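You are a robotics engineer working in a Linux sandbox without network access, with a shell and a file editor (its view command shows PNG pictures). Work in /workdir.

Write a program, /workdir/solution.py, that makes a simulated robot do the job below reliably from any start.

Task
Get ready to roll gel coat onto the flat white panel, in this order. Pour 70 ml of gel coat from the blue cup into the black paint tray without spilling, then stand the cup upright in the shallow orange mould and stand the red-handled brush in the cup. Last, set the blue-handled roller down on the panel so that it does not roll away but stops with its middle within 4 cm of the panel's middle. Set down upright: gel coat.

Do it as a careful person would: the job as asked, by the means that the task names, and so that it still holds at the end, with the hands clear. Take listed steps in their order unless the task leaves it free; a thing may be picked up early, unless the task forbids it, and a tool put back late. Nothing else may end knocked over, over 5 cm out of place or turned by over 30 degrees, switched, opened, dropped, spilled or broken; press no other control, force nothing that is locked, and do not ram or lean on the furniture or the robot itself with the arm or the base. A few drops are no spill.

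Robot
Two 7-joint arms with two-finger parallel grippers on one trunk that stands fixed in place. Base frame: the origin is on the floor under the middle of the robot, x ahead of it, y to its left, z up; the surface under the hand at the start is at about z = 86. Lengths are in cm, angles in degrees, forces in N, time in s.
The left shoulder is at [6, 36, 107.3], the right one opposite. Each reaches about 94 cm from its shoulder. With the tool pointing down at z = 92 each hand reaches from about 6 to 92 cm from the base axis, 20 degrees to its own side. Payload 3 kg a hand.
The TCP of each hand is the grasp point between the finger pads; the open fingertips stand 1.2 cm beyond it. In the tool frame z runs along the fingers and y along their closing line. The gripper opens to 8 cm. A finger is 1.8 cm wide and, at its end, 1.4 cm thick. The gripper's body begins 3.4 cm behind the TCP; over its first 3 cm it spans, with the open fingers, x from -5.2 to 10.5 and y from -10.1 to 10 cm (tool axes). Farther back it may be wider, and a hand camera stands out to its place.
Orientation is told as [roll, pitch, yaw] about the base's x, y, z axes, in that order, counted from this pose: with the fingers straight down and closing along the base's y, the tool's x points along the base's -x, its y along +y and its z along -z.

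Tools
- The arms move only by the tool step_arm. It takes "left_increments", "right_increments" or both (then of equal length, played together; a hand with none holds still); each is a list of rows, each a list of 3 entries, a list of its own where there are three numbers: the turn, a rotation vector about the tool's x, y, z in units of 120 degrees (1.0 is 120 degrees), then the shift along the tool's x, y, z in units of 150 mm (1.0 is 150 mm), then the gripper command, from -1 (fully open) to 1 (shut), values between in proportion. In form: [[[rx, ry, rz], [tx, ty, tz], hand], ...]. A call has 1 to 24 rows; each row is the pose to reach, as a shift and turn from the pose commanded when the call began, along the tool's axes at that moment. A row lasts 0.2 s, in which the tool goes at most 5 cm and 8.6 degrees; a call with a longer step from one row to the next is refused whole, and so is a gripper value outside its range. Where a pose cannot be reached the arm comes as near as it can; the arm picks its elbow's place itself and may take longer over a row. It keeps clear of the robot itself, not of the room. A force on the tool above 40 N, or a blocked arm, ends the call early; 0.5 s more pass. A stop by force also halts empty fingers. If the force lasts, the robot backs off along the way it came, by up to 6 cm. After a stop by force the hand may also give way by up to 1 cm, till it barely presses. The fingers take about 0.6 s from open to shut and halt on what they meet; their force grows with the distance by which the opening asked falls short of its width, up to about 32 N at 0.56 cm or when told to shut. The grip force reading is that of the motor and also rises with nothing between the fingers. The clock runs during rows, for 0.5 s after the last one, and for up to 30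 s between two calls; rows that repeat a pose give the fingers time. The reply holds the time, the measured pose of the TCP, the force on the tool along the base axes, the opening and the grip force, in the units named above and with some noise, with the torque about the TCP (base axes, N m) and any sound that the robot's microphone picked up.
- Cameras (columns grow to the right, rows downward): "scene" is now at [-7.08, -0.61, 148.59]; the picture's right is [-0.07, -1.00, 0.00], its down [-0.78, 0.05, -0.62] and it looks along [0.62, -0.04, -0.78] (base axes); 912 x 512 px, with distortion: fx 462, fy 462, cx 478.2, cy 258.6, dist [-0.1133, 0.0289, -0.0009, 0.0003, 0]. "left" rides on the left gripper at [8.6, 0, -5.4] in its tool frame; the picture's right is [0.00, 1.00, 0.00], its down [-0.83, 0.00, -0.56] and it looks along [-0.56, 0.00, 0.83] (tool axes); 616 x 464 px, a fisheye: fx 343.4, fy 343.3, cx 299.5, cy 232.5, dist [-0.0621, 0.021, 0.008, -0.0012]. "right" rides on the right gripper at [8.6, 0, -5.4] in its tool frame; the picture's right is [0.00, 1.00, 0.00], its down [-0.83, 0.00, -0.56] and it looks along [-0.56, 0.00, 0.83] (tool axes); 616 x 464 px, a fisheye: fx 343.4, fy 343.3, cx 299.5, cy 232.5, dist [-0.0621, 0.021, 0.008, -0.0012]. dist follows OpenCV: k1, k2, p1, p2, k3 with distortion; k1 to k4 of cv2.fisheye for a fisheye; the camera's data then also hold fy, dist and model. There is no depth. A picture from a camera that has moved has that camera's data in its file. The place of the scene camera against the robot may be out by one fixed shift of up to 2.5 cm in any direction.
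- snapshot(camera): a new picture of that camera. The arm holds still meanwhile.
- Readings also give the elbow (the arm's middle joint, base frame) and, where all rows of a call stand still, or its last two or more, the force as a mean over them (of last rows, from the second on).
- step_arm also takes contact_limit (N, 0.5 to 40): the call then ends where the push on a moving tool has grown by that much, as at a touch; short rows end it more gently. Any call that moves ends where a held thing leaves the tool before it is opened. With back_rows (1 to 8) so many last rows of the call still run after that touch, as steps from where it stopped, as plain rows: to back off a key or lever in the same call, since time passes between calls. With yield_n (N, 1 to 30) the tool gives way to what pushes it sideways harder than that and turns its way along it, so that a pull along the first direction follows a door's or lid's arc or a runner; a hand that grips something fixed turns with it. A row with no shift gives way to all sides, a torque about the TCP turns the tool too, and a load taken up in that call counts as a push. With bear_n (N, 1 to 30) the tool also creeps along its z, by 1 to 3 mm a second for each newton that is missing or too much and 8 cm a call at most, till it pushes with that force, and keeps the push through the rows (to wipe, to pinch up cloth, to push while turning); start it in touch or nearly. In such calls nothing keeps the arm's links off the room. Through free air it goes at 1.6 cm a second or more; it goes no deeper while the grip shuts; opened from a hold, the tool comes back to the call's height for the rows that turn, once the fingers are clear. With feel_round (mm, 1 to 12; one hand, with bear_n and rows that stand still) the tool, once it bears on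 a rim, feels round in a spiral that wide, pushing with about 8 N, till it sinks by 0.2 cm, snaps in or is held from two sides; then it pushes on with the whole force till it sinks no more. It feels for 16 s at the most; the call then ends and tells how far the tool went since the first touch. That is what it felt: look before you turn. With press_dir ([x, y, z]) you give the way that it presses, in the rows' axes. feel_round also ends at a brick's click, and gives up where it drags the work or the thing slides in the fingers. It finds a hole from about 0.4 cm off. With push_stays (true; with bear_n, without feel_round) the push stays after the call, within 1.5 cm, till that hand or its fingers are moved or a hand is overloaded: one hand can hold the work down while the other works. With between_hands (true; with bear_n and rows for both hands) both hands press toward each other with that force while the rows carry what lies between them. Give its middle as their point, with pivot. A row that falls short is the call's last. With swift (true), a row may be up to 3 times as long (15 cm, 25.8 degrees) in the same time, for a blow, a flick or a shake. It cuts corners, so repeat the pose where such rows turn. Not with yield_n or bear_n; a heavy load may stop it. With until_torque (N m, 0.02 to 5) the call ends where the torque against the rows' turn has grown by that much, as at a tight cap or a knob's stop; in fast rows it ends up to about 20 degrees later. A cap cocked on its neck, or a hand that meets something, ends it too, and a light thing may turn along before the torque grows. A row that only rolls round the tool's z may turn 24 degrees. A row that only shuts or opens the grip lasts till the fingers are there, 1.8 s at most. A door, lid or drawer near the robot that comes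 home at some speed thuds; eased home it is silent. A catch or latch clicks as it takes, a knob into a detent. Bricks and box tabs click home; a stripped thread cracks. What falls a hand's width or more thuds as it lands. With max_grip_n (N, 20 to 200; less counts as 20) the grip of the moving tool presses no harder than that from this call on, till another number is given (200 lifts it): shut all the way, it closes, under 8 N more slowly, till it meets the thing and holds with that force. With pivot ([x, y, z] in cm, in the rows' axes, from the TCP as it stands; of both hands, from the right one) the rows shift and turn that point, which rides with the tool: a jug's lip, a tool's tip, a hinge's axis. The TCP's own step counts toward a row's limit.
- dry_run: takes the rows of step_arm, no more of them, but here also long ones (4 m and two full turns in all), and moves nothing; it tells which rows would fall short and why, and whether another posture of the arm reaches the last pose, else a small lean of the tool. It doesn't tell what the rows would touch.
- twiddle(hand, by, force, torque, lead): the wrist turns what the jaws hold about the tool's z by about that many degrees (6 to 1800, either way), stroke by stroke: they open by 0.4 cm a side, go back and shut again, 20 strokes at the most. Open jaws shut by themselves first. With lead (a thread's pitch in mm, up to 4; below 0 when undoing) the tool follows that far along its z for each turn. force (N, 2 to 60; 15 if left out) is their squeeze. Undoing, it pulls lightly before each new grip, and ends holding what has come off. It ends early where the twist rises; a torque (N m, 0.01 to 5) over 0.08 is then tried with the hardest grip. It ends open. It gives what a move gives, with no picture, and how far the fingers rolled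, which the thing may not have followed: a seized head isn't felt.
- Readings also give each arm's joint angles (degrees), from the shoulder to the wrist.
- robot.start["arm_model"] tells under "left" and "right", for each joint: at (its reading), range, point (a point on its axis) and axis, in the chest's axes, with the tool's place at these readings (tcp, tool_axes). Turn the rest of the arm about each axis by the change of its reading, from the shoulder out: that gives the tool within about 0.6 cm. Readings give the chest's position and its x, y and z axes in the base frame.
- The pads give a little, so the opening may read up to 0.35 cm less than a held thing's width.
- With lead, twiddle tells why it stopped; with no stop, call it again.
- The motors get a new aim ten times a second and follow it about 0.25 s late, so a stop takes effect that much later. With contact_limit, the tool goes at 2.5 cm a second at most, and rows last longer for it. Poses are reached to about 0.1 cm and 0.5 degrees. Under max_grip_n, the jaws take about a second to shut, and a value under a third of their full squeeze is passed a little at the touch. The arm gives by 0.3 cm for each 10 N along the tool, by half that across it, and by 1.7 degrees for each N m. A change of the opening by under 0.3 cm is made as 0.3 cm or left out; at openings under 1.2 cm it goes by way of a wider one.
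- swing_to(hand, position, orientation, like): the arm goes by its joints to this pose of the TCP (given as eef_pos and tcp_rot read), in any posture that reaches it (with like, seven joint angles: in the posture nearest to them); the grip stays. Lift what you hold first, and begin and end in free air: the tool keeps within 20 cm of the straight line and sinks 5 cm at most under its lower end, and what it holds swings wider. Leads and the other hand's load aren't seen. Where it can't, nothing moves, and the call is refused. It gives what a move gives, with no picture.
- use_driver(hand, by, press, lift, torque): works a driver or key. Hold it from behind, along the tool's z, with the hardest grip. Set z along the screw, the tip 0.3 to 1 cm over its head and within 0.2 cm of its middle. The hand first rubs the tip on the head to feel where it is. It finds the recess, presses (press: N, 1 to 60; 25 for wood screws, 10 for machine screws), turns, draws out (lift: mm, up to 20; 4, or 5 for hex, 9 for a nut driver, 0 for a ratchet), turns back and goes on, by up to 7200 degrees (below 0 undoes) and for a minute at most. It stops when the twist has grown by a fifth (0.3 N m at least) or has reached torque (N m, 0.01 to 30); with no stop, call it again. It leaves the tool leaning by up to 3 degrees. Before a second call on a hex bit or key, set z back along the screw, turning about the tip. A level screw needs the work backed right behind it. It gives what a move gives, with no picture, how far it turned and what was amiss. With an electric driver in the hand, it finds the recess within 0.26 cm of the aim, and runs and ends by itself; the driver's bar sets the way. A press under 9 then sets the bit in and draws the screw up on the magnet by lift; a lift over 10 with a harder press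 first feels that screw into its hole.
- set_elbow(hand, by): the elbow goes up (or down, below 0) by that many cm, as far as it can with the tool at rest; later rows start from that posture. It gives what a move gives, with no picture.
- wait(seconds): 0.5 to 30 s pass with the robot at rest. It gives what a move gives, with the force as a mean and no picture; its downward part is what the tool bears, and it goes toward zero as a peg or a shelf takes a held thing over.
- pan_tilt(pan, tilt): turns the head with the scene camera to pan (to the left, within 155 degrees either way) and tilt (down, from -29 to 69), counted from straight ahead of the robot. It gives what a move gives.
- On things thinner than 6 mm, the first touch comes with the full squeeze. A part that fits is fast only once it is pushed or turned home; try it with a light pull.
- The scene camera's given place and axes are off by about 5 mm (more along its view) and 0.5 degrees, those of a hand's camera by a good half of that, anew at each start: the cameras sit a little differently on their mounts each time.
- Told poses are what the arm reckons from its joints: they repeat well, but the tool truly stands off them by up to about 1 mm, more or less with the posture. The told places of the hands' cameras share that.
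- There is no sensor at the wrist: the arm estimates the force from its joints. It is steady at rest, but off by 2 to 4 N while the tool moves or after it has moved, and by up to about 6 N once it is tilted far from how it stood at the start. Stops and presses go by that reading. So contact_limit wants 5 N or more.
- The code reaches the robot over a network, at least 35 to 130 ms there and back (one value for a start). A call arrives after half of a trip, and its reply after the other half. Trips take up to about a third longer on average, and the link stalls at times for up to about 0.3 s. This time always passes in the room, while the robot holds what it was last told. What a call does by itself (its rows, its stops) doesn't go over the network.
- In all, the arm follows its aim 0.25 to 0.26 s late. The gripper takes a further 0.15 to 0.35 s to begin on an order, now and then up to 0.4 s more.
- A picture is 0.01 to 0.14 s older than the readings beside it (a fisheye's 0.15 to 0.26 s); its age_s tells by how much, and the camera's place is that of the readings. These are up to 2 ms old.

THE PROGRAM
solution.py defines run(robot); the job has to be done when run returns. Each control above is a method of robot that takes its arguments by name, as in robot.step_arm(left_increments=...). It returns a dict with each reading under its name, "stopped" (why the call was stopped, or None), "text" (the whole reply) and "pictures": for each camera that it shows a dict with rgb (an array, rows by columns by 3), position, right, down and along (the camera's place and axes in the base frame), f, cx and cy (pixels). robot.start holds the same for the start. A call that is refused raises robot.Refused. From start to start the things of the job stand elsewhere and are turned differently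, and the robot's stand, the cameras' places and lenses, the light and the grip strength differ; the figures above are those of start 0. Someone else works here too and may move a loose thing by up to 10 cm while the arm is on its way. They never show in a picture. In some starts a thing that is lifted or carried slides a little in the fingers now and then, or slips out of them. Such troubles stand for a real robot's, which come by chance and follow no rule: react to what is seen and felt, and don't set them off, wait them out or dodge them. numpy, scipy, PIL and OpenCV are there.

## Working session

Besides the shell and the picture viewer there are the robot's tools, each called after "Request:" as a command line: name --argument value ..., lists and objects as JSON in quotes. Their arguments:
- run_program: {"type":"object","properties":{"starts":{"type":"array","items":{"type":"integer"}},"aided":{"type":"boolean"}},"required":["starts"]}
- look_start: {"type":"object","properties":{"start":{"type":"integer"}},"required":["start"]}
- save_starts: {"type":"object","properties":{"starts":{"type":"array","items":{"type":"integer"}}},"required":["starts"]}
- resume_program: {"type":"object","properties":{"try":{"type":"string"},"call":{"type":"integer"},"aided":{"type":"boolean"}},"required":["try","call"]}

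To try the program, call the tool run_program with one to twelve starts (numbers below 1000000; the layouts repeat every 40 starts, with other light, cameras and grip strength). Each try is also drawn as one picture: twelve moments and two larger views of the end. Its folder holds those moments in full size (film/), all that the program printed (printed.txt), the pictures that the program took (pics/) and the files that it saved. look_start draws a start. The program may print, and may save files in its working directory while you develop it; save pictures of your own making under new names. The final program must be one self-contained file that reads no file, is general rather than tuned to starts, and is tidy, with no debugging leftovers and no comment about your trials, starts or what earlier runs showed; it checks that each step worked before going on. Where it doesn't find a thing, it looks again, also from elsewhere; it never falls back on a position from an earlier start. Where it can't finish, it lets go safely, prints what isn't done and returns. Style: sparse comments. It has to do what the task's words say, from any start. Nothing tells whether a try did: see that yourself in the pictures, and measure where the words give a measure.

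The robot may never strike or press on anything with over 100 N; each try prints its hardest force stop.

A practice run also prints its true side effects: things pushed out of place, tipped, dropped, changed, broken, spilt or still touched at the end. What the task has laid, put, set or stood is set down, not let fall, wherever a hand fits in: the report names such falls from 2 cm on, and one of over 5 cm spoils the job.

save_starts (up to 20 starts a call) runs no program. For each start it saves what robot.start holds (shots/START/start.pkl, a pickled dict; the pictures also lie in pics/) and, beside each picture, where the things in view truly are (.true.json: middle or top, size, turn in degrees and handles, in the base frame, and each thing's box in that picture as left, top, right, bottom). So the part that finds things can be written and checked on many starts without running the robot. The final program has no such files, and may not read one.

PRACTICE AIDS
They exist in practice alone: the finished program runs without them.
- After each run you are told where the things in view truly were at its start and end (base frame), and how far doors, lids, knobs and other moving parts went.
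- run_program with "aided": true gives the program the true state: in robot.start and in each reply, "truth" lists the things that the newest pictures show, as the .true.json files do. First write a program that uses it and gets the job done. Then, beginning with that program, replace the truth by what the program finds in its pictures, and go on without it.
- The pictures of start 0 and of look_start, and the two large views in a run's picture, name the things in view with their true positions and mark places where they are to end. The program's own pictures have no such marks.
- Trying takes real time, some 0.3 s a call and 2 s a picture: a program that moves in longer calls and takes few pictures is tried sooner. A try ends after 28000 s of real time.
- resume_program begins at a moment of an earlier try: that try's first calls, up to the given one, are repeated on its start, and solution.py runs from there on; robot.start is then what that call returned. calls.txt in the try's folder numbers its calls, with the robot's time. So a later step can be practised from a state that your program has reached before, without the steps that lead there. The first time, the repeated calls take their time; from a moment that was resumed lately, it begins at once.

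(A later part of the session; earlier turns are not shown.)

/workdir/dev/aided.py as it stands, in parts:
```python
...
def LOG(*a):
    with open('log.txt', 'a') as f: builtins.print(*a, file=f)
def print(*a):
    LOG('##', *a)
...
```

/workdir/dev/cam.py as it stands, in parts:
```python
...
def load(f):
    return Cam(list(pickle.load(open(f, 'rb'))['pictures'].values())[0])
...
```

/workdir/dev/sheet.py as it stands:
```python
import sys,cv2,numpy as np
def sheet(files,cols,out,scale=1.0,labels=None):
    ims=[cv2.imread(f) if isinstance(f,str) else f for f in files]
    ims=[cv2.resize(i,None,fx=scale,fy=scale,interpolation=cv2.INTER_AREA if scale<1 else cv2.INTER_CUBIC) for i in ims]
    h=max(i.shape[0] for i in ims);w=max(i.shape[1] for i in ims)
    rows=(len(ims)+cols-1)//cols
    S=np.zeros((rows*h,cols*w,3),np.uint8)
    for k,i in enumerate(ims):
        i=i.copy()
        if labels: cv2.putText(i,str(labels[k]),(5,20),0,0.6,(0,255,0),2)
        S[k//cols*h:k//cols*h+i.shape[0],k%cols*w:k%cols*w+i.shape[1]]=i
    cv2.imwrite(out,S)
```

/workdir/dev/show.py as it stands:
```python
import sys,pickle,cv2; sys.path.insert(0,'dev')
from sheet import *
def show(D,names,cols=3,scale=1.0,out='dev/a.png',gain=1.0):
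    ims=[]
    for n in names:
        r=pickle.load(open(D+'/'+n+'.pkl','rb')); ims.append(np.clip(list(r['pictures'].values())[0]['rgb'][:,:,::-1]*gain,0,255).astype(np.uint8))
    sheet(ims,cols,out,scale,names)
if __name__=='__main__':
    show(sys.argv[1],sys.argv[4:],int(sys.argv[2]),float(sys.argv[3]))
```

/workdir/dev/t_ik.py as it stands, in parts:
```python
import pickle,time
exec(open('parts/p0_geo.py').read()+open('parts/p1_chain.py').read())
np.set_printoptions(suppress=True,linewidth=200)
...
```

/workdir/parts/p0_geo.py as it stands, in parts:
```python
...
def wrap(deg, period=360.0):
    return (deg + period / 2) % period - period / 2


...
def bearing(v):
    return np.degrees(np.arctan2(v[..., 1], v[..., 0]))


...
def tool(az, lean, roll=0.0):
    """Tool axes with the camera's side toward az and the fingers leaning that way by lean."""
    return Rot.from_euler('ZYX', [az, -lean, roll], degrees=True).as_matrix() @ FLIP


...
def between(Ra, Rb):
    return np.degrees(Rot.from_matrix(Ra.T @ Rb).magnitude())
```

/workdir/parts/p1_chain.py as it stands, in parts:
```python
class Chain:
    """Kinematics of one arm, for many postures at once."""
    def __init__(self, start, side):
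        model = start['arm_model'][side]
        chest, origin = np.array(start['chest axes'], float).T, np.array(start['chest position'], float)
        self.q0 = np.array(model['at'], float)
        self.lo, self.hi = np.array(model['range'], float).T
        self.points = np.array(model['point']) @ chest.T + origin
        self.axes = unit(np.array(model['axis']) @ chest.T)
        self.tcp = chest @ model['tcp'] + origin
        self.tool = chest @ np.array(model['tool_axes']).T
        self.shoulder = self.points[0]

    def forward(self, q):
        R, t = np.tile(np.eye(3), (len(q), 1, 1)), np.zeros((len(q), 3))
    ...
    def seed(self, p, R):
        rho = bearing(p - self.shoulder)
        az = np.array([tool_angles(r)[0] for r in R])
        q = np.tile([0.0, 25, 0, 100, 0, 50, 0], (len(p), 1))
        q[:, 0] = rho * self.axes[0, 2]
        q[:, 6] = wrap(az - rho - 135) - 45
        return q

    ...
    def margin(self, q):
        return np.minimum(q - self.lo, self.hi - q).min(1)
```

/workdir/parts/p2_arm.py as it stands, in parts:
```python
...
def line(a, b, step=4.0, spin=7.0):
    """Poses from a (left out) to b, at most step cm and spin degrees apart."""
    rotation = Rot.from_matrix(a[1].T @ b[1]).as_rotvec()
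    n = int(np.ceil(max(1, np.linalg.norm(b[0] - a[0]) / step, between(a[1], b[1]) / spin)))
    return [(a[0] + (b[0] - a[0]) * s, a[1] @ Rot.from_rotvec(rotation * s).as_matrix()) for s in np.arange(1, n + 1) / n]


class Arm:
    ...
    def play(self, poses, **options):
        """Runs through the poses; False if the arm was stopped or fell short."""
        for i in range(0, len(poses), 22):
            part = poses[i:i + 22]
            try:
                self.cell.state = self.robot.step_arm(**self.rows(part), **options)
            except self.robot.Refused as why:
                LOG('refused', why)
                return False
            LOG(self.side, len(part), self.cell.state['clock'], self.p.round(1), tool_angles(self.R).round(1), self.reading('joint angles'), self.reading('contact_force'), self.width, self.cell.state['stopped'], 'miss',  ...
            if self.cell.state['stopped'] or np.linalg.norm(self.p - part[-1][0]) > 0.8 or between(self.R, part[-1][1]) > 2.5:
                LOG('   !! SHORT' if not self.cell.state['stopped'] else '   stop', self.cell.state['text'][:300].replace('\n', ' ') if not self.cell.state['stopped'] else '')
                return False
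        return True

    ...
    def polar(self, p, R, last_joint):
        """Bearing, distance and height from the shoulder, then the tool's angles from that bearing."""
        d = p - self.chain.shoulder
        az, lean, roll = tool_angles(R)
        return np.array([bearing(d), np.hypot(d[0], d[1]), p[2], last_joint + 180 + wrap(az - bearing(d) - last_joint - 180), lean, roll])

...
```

```bash
cd /workdir; for s in 0 1 4 6 14 18; do echo "=== $s"; grep -E "^##|!!|refused|^dry [^e]" runs/011_start$s/log.txt | sed 's/stopped in row.*force on the tool changed.*/touch/; s/np.float64//g' | cut -c1-210; done
```

```text
=== 0
## cup grasp 100.0 [ 0.  43.7  2.7]
## pour [ 0. 95.] [ 0.  72.5  2.9] -3.1
## stand 90.0 [ 0.  49.5  5.1]
## cup down [ 0.01 -0.05 -0.06] touch
## brush plan 8.822369569315608 left (30, (75.0), array([0. , 3.6, 2. ]), array([ 0. , 66.7,  6.6]))
## brush width 2.27 [ 1.9 -0.2 -0.4]
## brush lifted True None 2.27 [([33.9, 32.5, 92.8], 0, -91.0)]
## brush over [([59.2, 35.4, 91.6], 0, 167.0), ([59.0, 34.8, 110.8], 97, -112.0)]
## brush down [-0.03  0.04 -0.41] touch
   !! SHORT clock: 195.1 left_eef_pos: [32.0, 68.16, 125.94] left_tcp_rot: [0.2, 0.0, 29.6] left_contact_force: [2.2, 0.9, 0.3] left_moment: [0.02, 0.28, -0.08] left_gripper_width: 7.95 left_gripper_force: 0.1 
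## roller plan 2.7984770321045 [ -3.2 180.   15.    0. ] [ 77.   -3.7  87.2 110. ] [ 0.  47.7  4. ] [ 0.  40.1  4.9]
   !! SHORT clock: 198.8 left_eef_pos: [32.01, 68.11, 125.99] left_tcp_rot: [0.2, 0.0, 29.6] left_contact_force: [1.8, 0.0, -0.1] left_moment: [-0.03, 0.12, -0.01] left_gripper_width: 7.95 left_gripper_force: 0
## roller width 2.32 [-0.3  0.5  1.4]
## roller lifted True None 2.32 [([57.5, -49.0, 93.2], 0, -26.0)]
## roller over [([76.8, -3.6, 97.1], 6, 110.0), ([76.3, -1.8, 86.6], 0, 165.0)]
## roller down [-0.01  0.04 -0.07] touch
   !! SHORT clock: 244.7 left_eef_pos: [32.02, 68.09, 125.99] left_tcp_rot: [0.2, 0.0, 29.6] left_contact_force: [2.9, -0.1, -0.2] left_moment: [0.09, 0.38, -0.01] left_gripper_width: 7.95 left_gripper_force: 0
=== 1
## cup grasp 130.0 [ 0.  30.4  2.5]
## pour [ 0. 95.] [ 0.  41.2  2.9] -5.0
## stand 90.0 [ 0.  43.2  5.1]
## cup down [ 0.07 -0.    0.01] touch
## brush plan 4.146445605602526 right (25, (225.0), array([ 0. , 42.5,  3.3]), array([ 0. , 57.3,  5.8]))
##    MOVED brush [  26.7   29.6   86.  -159. ] [  31.3   32.9   86.  -160. ] 0 130.6
## brush width 0.0 [-0.2  2.2  3.1]
## brush lifted True None 0.0 [([31.7, 31.6, 86.8], 0, -156.0)]
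## brush over [([56.0, 29.9, 91.6], 0, -100.0), ([31.7, 31.6, 86.8], 0, -156.0)]
## brush down [ 0.03 -0.07 -0.98] None
## roller plan 5.543583117290714 [-3.2  0.  15.  10. ] [  66.8   -8.6   87.2 -232. ] [ 0.  11.8  3. ] [ 0.  53.8  4.2]
## roller width 2.33 [ 0.3 -0.7  0.6]
## roller lifted True None 2.29 [([36.3, -43.1, 91.9], 22, 78.0)]
## roller over [([66.6, -9.3, 95.7], 26, 135.0), ([65.6, -7.0, 86.6], 0, -177.0)]
## roller down [0.03 0.   0.26] touch
=== 4
## cup grasp 100.0 [ 0.  31.3  4.5]
## pour [-3. 95.] [ 0.  48.5  2.9] -8.5
## stand 90.0 [ 0.  56.   5.1]
## cup down [-0.04 -0.02 -0.07] touch
## brush plan 3.955577187852666 right (25, (225.0), array([ 0. , 59.4,  3.3]), array([ 0. , 57.1,  5.8]))
## brush width 2.26 [-1.7 -1.5  1.9]
## brush lifted True None 2.26 [([30.7, 12.7, 92.8], 1, -47.0)]
## brush over [([61.4, 25.6, 91.6], 0, -99.0), ([61.2, 26.1, 110.9], 93, 86.0)]
## brush down [-0.05 -0.01 -0.99] None
##    MOVED brush [61.3 26.4 87.  99. ] [61.3 25.  86.9 93. ] 99 159.1
## roller plan 2.8524779372358506 [-3.2  0.  15.   0. ] [ 74.  -15.1  87.2 131. ] [ 0.  36.4  1.9] [ 0.  49.9  5.2]
##    MOVED roller [  43.9  -56.5   86.  -167. ] [  36.3  -53.9   86.  -147. ] 0 205.1
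## roller width 0.0 [1.  0.7 1.2]
## roller lifted True None 0.0 [([36.2, -53.9, 87.2], 0, -148.0)]
## roller over [([36.2, -53.9, 87.2], 0, -148.0), ([72.7, -13.6, 86.6], 0, 6.0)]
## roller down [ 0.05 -0.04 -0.2 ] None
=== 6
## cup grasp 90.0 [ 0.  40.1  2.7]
## pour [ 0. 95.] [ 0.  61.9  2.9] -4.4
## stand 90.0 [ 0.  41.2  5.1]
## cup down [ 0.03 -0.04  0.08] touch
## brush plan 5.665037530008318 right (20, (225.0), array([ 0. , 61.6,  1.1]), array([ 0. , 65.4,  5.1]))
## brush width 2.27 [-2.   0.6  1.9]
## brush lifted True None 2.27 [([31.0, 17.7, 92.8], 0, -88.0)]
## brush over [([53.9, 25.4, 91.6], 0, 116.0), ([53.8, 25.4, 110.7], 90, 173.0)]
## brush down [-0.04 -0.01 -0.24] touch
## roller plan 4.7426776134867845 [ -3.2 180.   30.    0. ] [ 65.7 -25.4  87.2  65. ] [ 0.  15.5  2.9] [ 0.  67.8  2.5]
## roller width 2.34 [0.5 2.5 0.1]
## roller lifted True None 2.3 [([33.7, -47.7, 91.9], 21, -18.0)]
## roller over [([65.4, -25.6, 95.9], 23, 65.0), ([66.5, -23.6, 86.6], 0, -170.0)]
## roller down [ 0.04 -0.02 -0.01] touch
=== 14
## cup grasp 90.0 [ 0.  51.2  3. ]
## pour [ 0. 80.] [ 0.  50.4  3. ] 0.5
## stand 90.0 [ 0.  58.4  5.1]
## cup down [-0.02 -0.04  0.03] touch
## brush plan 1.9230489235742727 left (25, (120.0), array([ 0. , 55.9,  3.1]), array([ 0. , 71.4,  5.8]))
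## brush width 2.28 [-0.7 -2.1  1.9]
## brush lifted True None 2.28 [([50.6, 47.6, 92.8], 0, -152.0)]
## brush over [([76.5, 35.1, 91.6], 0, -103.0), ([76.5, 34.9, 110.8], 90, -161.0)]
## brush down [-0.01  0.05 -0.31] touch
   !! SHORT clock: 188.9 left_eef_pos: [31.98, 68.08, 125.92] left_tcp_rot: [0.0, -0.1, 29.8] left_contact_force: [-0.9, 0.0, 1.3] left_moment: [0.05, 0.01, 0.05] left_gripper_width: 7.98 left_gripper_force: 0.
## roller plan inf [-3.2  0.   0.   0. ] [ 83.3  -2.4  87.2 286. ] [ 0.  27.3 -1.5] [ 4.2 16.8  2.4]
   !! SHORT clock: 192.9 left_eef_pos: [32.02, 68.03, 125.92] left_tcp_rot: [0.0, -0.1, 29.8] left_contact_force: [-0.7, -0.4, 0.9] left_moment: [0.3, -0.04, -0.03] left_gripper_width: 7.98 left_gripper_force: 
##    MOVED roller [  48.   -37.7   79.8 -159. ] [  48.7  -38.8   80.3 -160. ] 55 198.2
## roller width 0.0 [ 0.5 -0.3 -1.7]
## roller lifted True None 0.0 [([48.6, -37.8, 87.3], 81, -163.0)]
   !! SHORT clock: 214.2 left_eef_pos: [32.0, 68.04, 125.92] left_tcp_rot: [0.0, -0.1, 29.8] left_contact_force: [0.0, -0.9, 0.1] left_moment: [-0.11, -0.07, -0.06] left_gripper_width: 7.98 left_gripper_force: 
## roller over [([48.6, -37.8, 87.3], 81, -163.0), ([83.9, -4.3, 86.6], 0, 161.0)]
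   !! SHORT clock: 216.6 left_eef_pos: [32.01, 68.04, 125.93] left_tcp_rot: [0.0, -0.1, 29.8] left_contact_force: [-0.3, 1.1, 0.3] left_moment: [-0.35, 0.15, -0.01] left_gripper_width: 7.98 left_gripper_force: 
   !! SHORT clock: 223.8 left_eef_pos: [32.01, 68.04, 125.93] left_tcp_rot: [0.0, -0.1, 29.8] left_contact_force: [-0.6, 0.2, 0.0] left_moment: [0.0, 0.04, 0.01] left_gripper_width: 7.98 left_gripper_force: 0.2
## roller down [-4.58 -2.33 12.49] None
   !! SHORT clock: 227.1 left_eef_pos: [32.01, 68.03, 125.93] left_tcp_rot: [0.0, -0.1, 29.8] left_contact_force: [-0.8, 0.0, 0.1] left_moment: [0.15, -0.09, 0.11] left_gripper_width: 7.98 left_gripper_force: 0
   !! SHORT clock: 239.1 left_eef_pos: [31.99, 68.05, 125.93] left_tcp_rot: [0.0, -0.1, 29.8] left_contact_force: [-0.8, -0.3, -0.1] left_moment: [0.01, -0.01, -0.01] left_gripper_width: 7.98 left_gripper_force
   !! SHORT clock: 240.1 left_eef_pos: [32.02, 68.05, 125.92] left_tcp_rot: [0.0, -0.1, 29.8] left_contact_force: [-0.3, -0.6, -0.5] left_moment: [0.16, -0.03, 0.03] left_gripper_width: 7.98 left_gripper_force:
=== 18
## cup grasp 90.0 [ 0.  48.5  2.7]
## pour [ 0. 95.] [ 0.  58.4  2.9] -2.6
## stand 90.0 [ 0.  70.9  5.1]
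## cup down [ 0.05 -0.01 -0.1 ] touch
## brush plan 2.818731594635259 left (25, (90.0), array([ 0. , 26.5,  2.1]), array([ 0. , 69.3,  5.8]))
##    MOVED brush [ 45.3  45.5  86.  -83. ] [ 47.5  53.4  86.  -81. ] 0 118.3
## brush width 0.0 [0.1 0.  3.3]
## brush lifted True None 0.0 [([45.9, 53.3, 86.8], 0, -86.0)]
## brush over [([68.6, 47.0, 91.6], 0, 114.0), ([45.9, 53.3, 86.8], 0, -86.0)]
## brush down [-0.04  0.02 -1.01] None
   !! SHORT clock: 180.3 left_eef_pos: [31.94, 68.04, 125.95] left_tcp_rot: [0.1, -0.1, 29.8] left_contact_force: [-0.1, 1.4, -0.9] left_moment: [-0.13, 0.09, -0.11] left_gripper_width: 7.99 left_gripper_force:
## roller plan 16.34642200687921 [-3.2  0.  15.  10. ] [85.3 -8.4 87.2 46. ] [0.  9.5 3. ] [0.  3.2 0.5]
   !! SHORT clock: 184.1 left_eef_pos: [31.95, 68.01, 125.97] left_tcp_rot: [0.1, -0.1, 29.8] left_contact_force: [-0.3, 0.7, 0.4] left_moment: [-0.06, 0.1, -0.14] left_gripper_width: 7.99 left_gripper_force: 0
## roller width 2.32 [0.4 0.7 1.6]
## roller lifted False stopped in row 6 (right hand): the held thing left the tool; the commanded pose is now the measured one 0.0 [([48.4, -38.4, 87.2], 0, 7.0)]
   !! SHORT clock: 196.1 left_eef_pos: [31.95, 68.03, 125.96] left_tcp_rot: [0.1, -0.1, 29.8] left_contact_force: [-1.2, 0.9, 0.4] left_moment: [-0.14, -0.1, -0.23] left_gripper_width: 7.99 left_gripper_force: 
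## roller over [([48.4, -38.7, 87.2], 0, 5.0), ([86.7, -7.0, 86.6], 0, -9.0)]
   !! SHORT clock: 197.2 left_eef_pos: [31.95, 68.03, 125.96] left_tcp_rot: [0.1, -0.1, 29.8] left_contact_force: [-0.8, 1.2, 0.4] left_moment: [-0.24, -0.15, -0.18] left_gripper_width: 7.99 left_gripper_force:
   !! SHORT clock: 200.8 left_eef_pos: [31.95, 68.03, 125.95] left_tcp_rot: [0.1, -0.1, 29.8] left_contact_force: [0.0, 1.2, 0.9] left_moment: [-0.12, 0.03, -0.01] left_gripper_width: 7.99 left_gripper_force: 0
## roller down [-21.49 -28.95  15.62] None
   !! SHORT clock: 203.9 left_eef_pos: [31.95, 68.03, 125.95] left_tcp_rot: [0.1, -0.1, 29.8] left_contact_force: [0.0, 1.2, 0.8] left_moment: [-0.14, 0.04, -0.01] left_gripper_width: 7.99 left_gripper_force: 0
   !! SHORT clock: 204.9 left_eef_pos: [31.94, 68.03, 125.96] left_tcp_rot: [0.1, -0.1, 29.8] left_contact_force: [-0.1, 0.8, 1.2] left_moment: [-0.07, 0.07, -0.01] left_gripper_width: 7.99 left_gripper_force: 
   !! SHORT clock: 206.4 left_eef_pos: [31.9, 68.04, 125.97] left_tcp_rot: [0.1, -0.1, 29.8] left_contact_force: [-0.4, 1.6, -0.2] left_moment: [-0.13, 0.02, -0.09] left_gripper_width: 7.99 left_gripper_force: 
```

```bash
cd /workdir; f(){ sed 's/stopped in row \([0-9]*\).*force on the tool changed[^[]*/touch /; s/np.float64//g' | grep -v "SHORT" | cut -c1-200; }; echo == 0; grep -A3 "snap s_brush$" runs/011_start0/log.txt | f | head -2; tail -n +1 runs/011_start0/log.txt | grep -B1 "SHORT" | f; echo == 14;  grep -B1 "SHORT" runs/011_start14/log.txt | f | head -8; grep -A8 "roller plan" runs/011_start14/log.txt | f; echo == 18; grep -B1 "SHORT" runs/011_start18/log.txt | f | head -6; python dev/show.py runs/011_start14 3 0.8 $(cd runs/011_start14; ls *rcal0* *rcal2* *roller_pre* *roller_near* *roller_lift* *brush_lift* | sed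 's/.pkl//')
```

```text
== 0
snap s_brush
left 22 174.1 [ 45.3  67.1 124.9] [171.5 -17.2   0.1] [  0.  -22.5 -35.5 115.3  -1.2  70.7 -43.1] [ 1.  -0.1  0.5] 7.95 None miss [0.08 0.06 0.12] 0.2
right 18 195.1 [ 61.1 -18.1 108.1] [30.2 27.1 -0.1] [ 101.    67.8 -106.   125.8   86.4   75.2  118.8] [0.5 0.8 1.1] 8.01 None miss [-10.33 -14.88  -0.18] 14.2
--
right 22 198.8 [ 57.4 -19.6 108.1] [28.2 27.4 -0.1] [ 103.7   78.1 -111.3  133.3   90.6   83.4  118.6] [1.4 0.8 1.4] 4.51 None miss [-2.57 16.18  0.05] 129.3
--
right 22 244.7 [ 62.8 -41.2 116.4] [70.2 16.3  0.1] [ 118.3  -98.9  -47.2  100.7  -81.1  119.8 -209. ] [ 0.4  1.  -0.6] 4.51 None miss [ 6.39 21.89 -4.88] 41.5
== 14
right 22 188.9 [ 61.5 -19.  108.1] [29.5 26.9  0. ] [-79.6 -65.1  74.7 125.4  84.5  73.2 118.7] [-1.5 -1.8 -1.9] 8.02 None miss [-4.46 -8.19 -0.15] 17.4
--
right 22 192.9 [ 55.2 -21.2 108.1] [26.6 26.3 -0.2] [-75.5 -82.3  66.2 136.9  90.2  87.4 118.8] [ 2.  -2.1 -1.5] 4.48 None miss [-1.93  9.52  0.08] 119.3
--
right 21 214.2 [ 76.3  -2.3 105.6] [-74.1  -0.   -0.2] [-139.8  -70.7  105.2   24.5   68.3  101.7  -89.7] [ 1.8  0.  -2.2] 0.0 None miss [-5.76 -2.88  8.05] 0.2
--
right 22 216.6 [ 76.9  -2.  103.2] [-74.1  -0.   -0.1] [-139.3  -70.3  113.3   26.8   60.8   97.7  -89.9] [ 1.9 -0.2 -2.3] 0.0 None miss [-2.99 -1.49  7.72] 0.1
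--
## roller plan inf [-3.2  0.   0.   0. ] [ 83.3  -2.4  87.2 286. ] [ 0.  27.3 -1.5] [ 4.2 16.8  2.4]
right 6 191.5 [ 61.5 -19.  108.1] [29.7 26.9  0. ] [-79.6 -65.   74.8 125.4  84.5  73.2 118.6] [-1.8 -2.8 -2.8] 4.48 None miss [ 0.02  0.   -0.04] 0.2
right 22 192.9 [ 55.2 -21.2 108.1] [26.6 26.3 -0.2] [-75.5 -82.3  66.2 136.9  90.2  87.4 118.8] [ 2.  -2.1 -1.5] 4.48 None miss [-1.93  9.52  0.08] 119.3
snap roller_pre
dry every row is in reach
right 22 198.2 [ 52.  -33.8  90. ] [171.7   0.5  -4.5] [-91.3 -80.3  86.5 137.8  84.   88.5 -40.8] [0.7 1.5 3.8] 4.48 stopped in row 22 (right hand): the force on the tool passed its limit at 50 N (th
   stop 
##    MOVED roller [  48.   -37.7   79.8 -159. ] [  48.7  -38.8   80.3 -160. ] 55 198.2
== 18
right 22 180.3 [ 62.  -21.1 108.3] [27.5 27.   0. ] [-80.8 -62.9  75.  125.7  83.1  71.3 118.8] [-0.8  2.2 -0.7] 7.99 None miss [-12.61 -10.62  -0.02] 17.7
--
right 22 184.1 [ 54.4 -23.3 108.2] [23.9 27.1  0.1] [-72.7 -76.7  66.  139.6  86.7  81.3 119. ] [ 0.3  1.9 -0.6] 4.49 None miss [-1.13  5.96  0.01] 129.2
--
right 22 196.1 [ 61.  -41.4 105.9] [ 5.6 14.9  9.6] [-112.7  -80.1   69.8  122.    88.6  103.1  118.6] [-2.   1.2  0.8] 0.0 None miss [-2.93 -3.53 -0.11] 50.3
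--
```

View /workdir/dev/a.png

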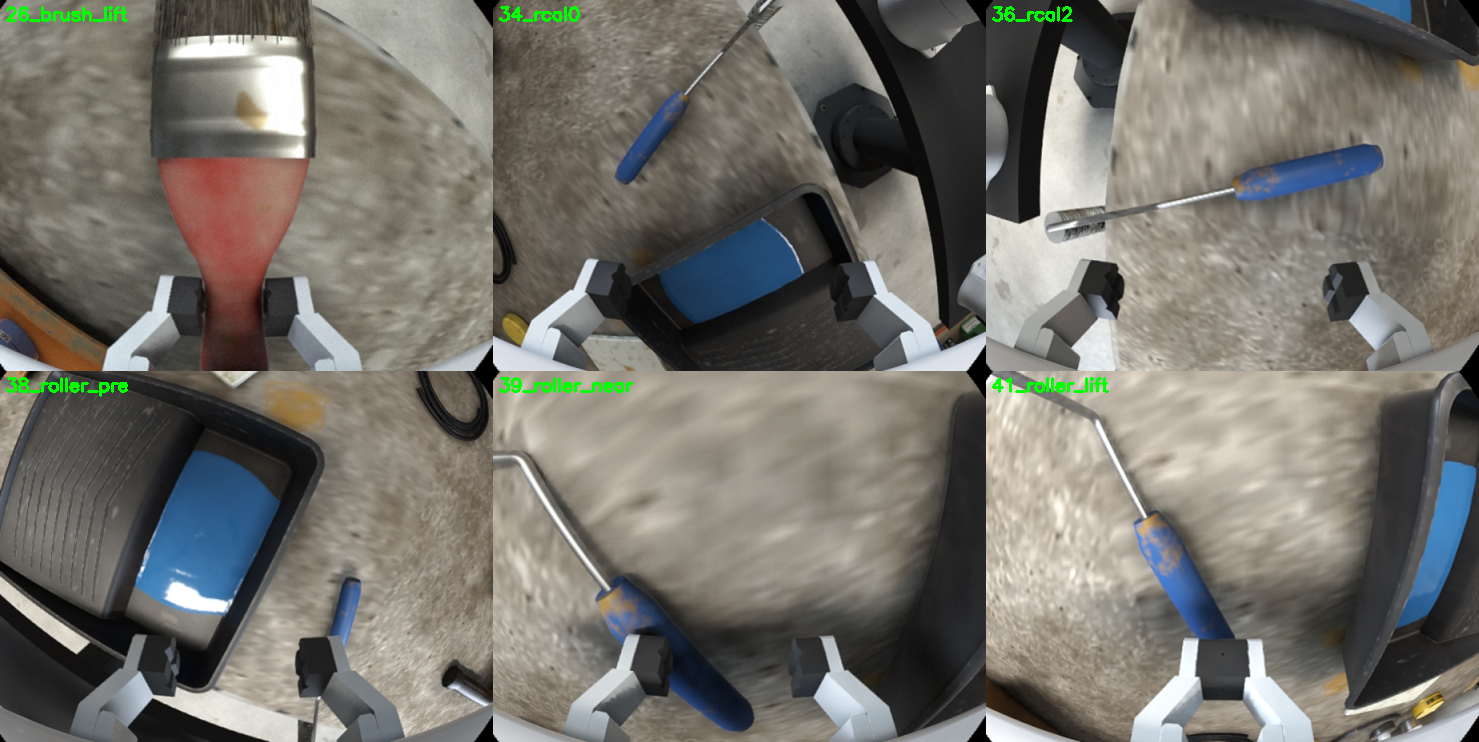

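```bash
cd /workdir; python - <<'E'
s=open('parts/p1_chain.py').read()
s=s.replace("""        self.shoulder = self.points[0]
""","""        self.shoulder = self.points[0]
        self.sense = -np.sign(self.axes[6] @ self.tool[:, 2])
""")
s=s.replace("q[:, 6] = wrap(az - rho - 135) - 45","q[:, 6] = wrap(self.sense * (az - rho - 180) + 45) - 45")
open('parts/p1_chain.py','w').write(s)
s=open('parts/p2_arm.py').read()
s=s.replace("""        return np.array([bearing(d), np.hypot(d[0], d[1]), p[2], last_joint + 180 + wrap(az - bearing(d) - last_joint - 180), lean, roll])""",
"""        near = 180 + self.chain.sense * last_joint
        return np.array([bearing(d), np.hypot(d[0], d[1]), p[2], near + wrap(az - bearing(d) - near), lean, roll])""")
s=s.replace("LOG('   !! SHORT' if not self.cell.state['stopped'] else '   stop', self.cell.state['text'][:300].replace('\\n', ' ') if not self.cell.state['stopped'] else '')","LOG('   !! SHORT' if not self.cell.state['stopped'] else '   stop')")
open('parts/p2_arm.py','w').write(s)
E
cat > dev/t_track.py <<'E'
# compare tracking models with logged joint angles
import pickle,re,sys
exec(''.join(open(f'parts/{n}.py').read() for n in ('p0_geo','p1_chain','p2_arm')))
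np.set_printoptions(suppress=True,linewidth=200,precision=1)
def track(C,q,poses,gain,W):
    for p,R in poses:
        for it in range(2):
            tcp,Rn,pts,axes=C.forward(q[None])
            e=np.r_[(p-tcp[0])/40,Rot.from_matrix(R@Rn[0].T).as_rotvec()]
            J=np.c_[np.cross(axes[0],tcp[0]-pts[0])/40,axes[0]].T
            inv=(W[:,None]*J.T)@np.linalg.inv(J@(W[:,None]*J.T)+1e-4*np.eye(6))
            ease=gain(q)
            q=np.clip(q+ease+inv@(np.degrees(e)-J@ease),C.lo,C.hi)
    return q
data=[]
for st in (0,1,4,6,14,18):
    s=pickle.load(open(f'shots/{st}/start.pkl','rb')); C={k:Chain(s,k) for k in ('left','right')}; prev={}
    for l in open(f'runs/011_start{st}/log.txt'):
        m=re.match(r'(left|right) (\d+) ([\d.]+) \[(.*?)\] \[(.*?)\] \[(.*?)\]',l)
        if not m: continue
        side=m[1]; p,a,q=(np.array(m[i].split(),float) for i in (4,5,6))
        if side in prev and abs(q-prev[side][2]).max()>8 and int(m[2])<22 and C[side].margin(np.array([q,prev[side][2]])).min()>5 and abs(q-prev[side][2]).max()<60:
            data.append((C[side],prev[side],(p,a,q),int(m[2])))
        prev[side]=(p,a,q)
print(len(data))
def test(gain,W=np.ones(7)):
    E=[]
    for C,a,b,n in data[::2]:
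        A,B=(a[0],tool(*a[1])),(b[0],tool(*b[1]))
        poses=line(A,B,np.linalg.norm(a[0]-b[0])/n+1e-3,between(A[1],B[1])/n+1e-3)
        E.append(abs(track(C,a[2],poses,lambda q:gain(q,C),W)-b[2]).max())
    return np.percentile(E,[50,75,90,100])
print('none',test(lambda q,C:0*q))
for g in (0.002,0.005,0.02):
    print('j3',g,test(lambda q,C:-g*q*[0,0,1,0,0,0,0]))
    print('mid',g,test(lambda q,C:-g*(q-(C.lo+C.hi)/2)))
    print('q0',g,test(lambda q,C:-g*(q-C.q0)))
E
python dev/t_track.py
```

```text
140
none [0.4 1.6 3.8 8.9]
j3 0.002 [0.6 1.6 3.8 9.2]
mid 0.002 [0.8 2.  3.7 9.6]
q0 0.002 [0.6 1.9 4.2 8.3]
j3 0.005 [1.  2.3 3.8 9.6]
mid 0.005 [ 0.9  2.5  4.6 10.5]
q0 0.005 [0.8 2.3 4.8 7.7]
j3 0.02 [ 2.9  4.7  7.1 11.2]
mid 0.02 [ 2.3  7.3  9.4 18.9]
q0 0.02 [ 2.1  4.5  6.7 20.7]
```

```bash
cd /workdir; cat > dev/show2.py <<'E'
import sys,pickle,cv2,glob; sys.path.insert(0,'dev')
from sheet import *
def pic(D,tag):
    f=sorted(glob.glob(f'{D}/[0-9][0-9]_{tag}.pkl')+glob.glob(f'{D}/[0-9][0-9][0-9]_{tag}.pkl'))[-1]
    return list(pickle.load(open(f,'rb'))['pictures'].values())[0]['rgb'][:,:,::-1]
if __name__=='__main__':
    cols,scale=int(sys.argv[1]),float(sys.argv[2]); Ds=sys.argv[3].split(','); tags=sys.argv[4:]
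    sheet([pic('runs/'+D,t) for D in Ds for t in tags],cols,'dev/a.png',scale,[D[4:]+' '+t for D in Ds for t in tags])
E
python dev/show2.py 5 0.6 011_start0,011_start4,011_start6,011_start14 over_tray after71 mould_over brush_over brush_down
```

```text
(no output)
```

View /workdir/dev/a.png

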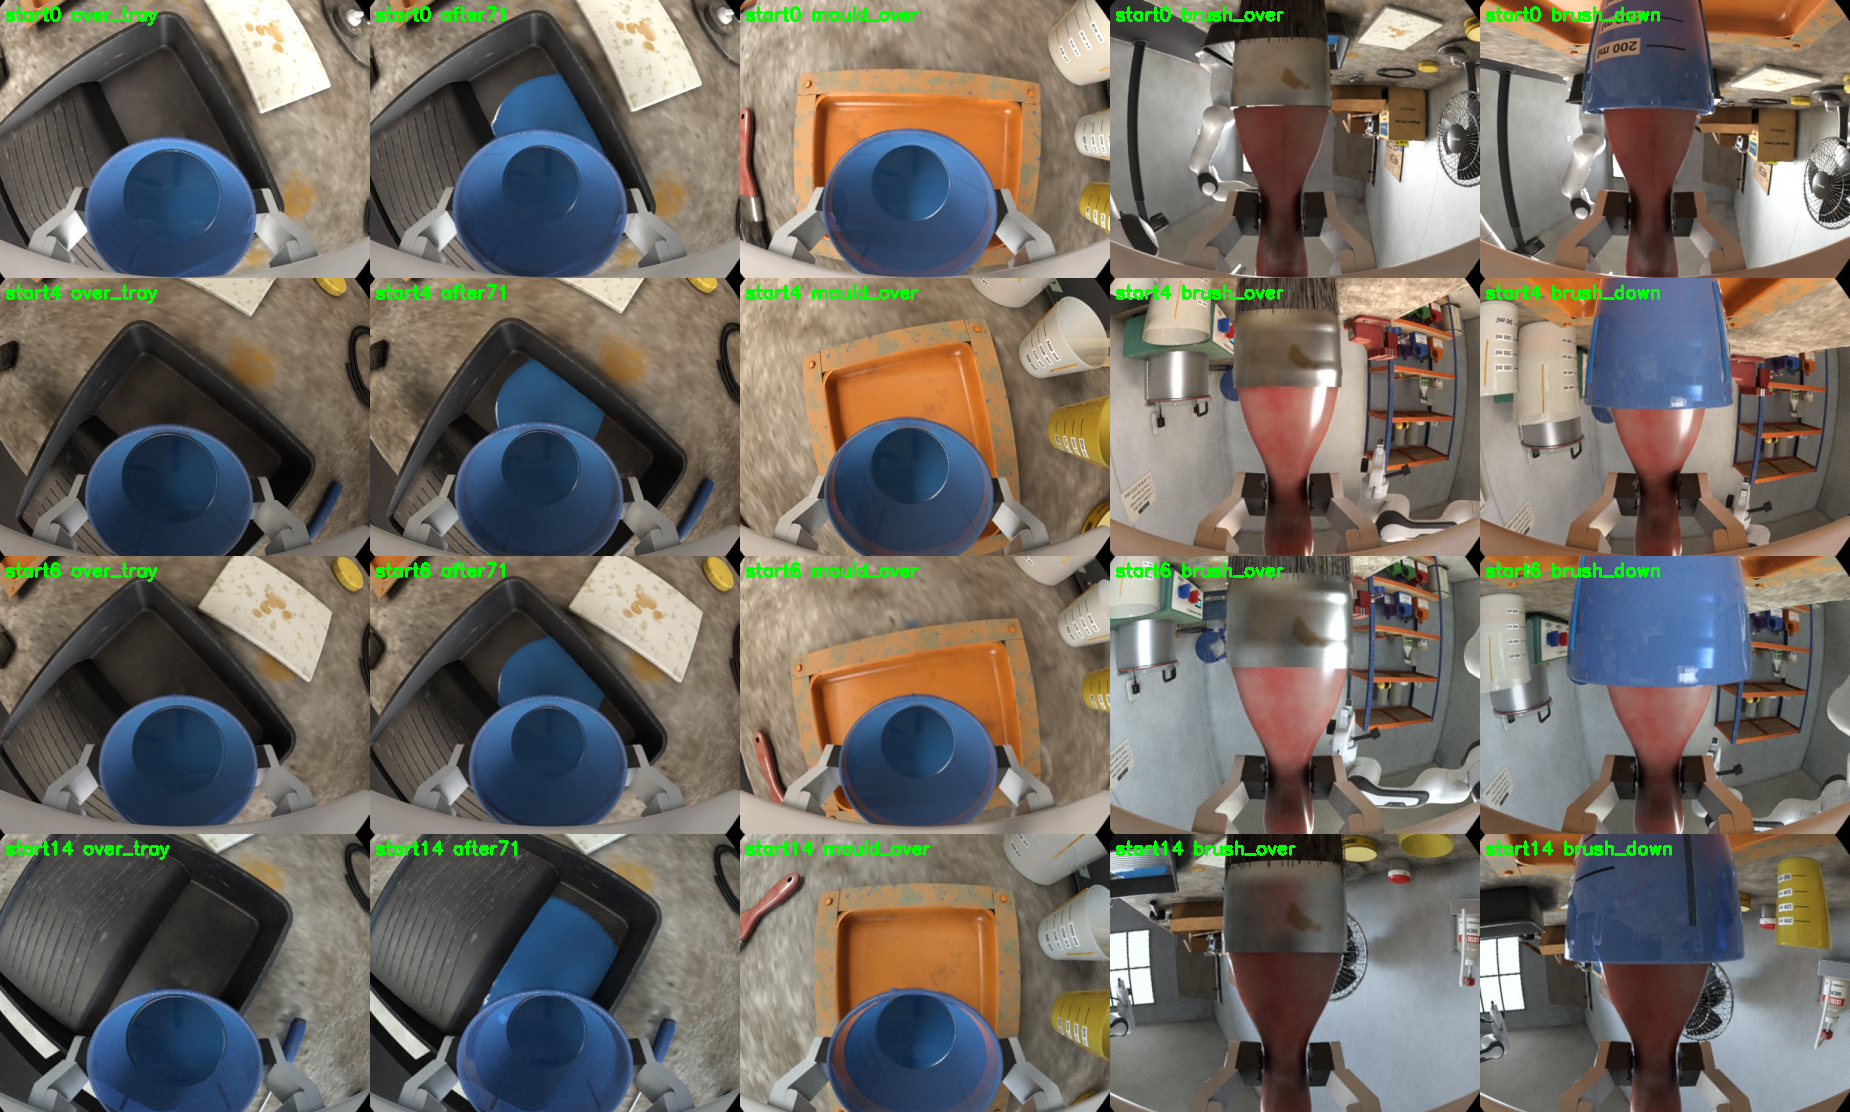

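```bash
cd /workdir; python - <<'E'
import sys; sys.path.insert(0,'dev')
from show2 import *
ims=[]
for D,t in (('011_start0','over_tray'),('011_start4','after71'),('011_start18','over_tray'),('011_start14','after71')):
    im=pic('runs/'+D,t)[200:464,130:470].astype(np.float32); B,G,R=cv2.split(cv2.GaussianBlur(im,(0,0),0.7)+6)
    g=lambda x:cv2.cvtColor(np.clip(x,0,255).astype(np.uint8),cv2.COLOR_GRAY2BGR)
    ims+=[np.clip(im*1.6,0,255).astype(np.uint8),g(255+np.log(R/G)*220),g(np.log(B/G)*350+20),g((B-R)/(B+R)*300+30)]
sheet(ims,4,'dev/a.png',1.35)
E
```

```text
(no output)
```

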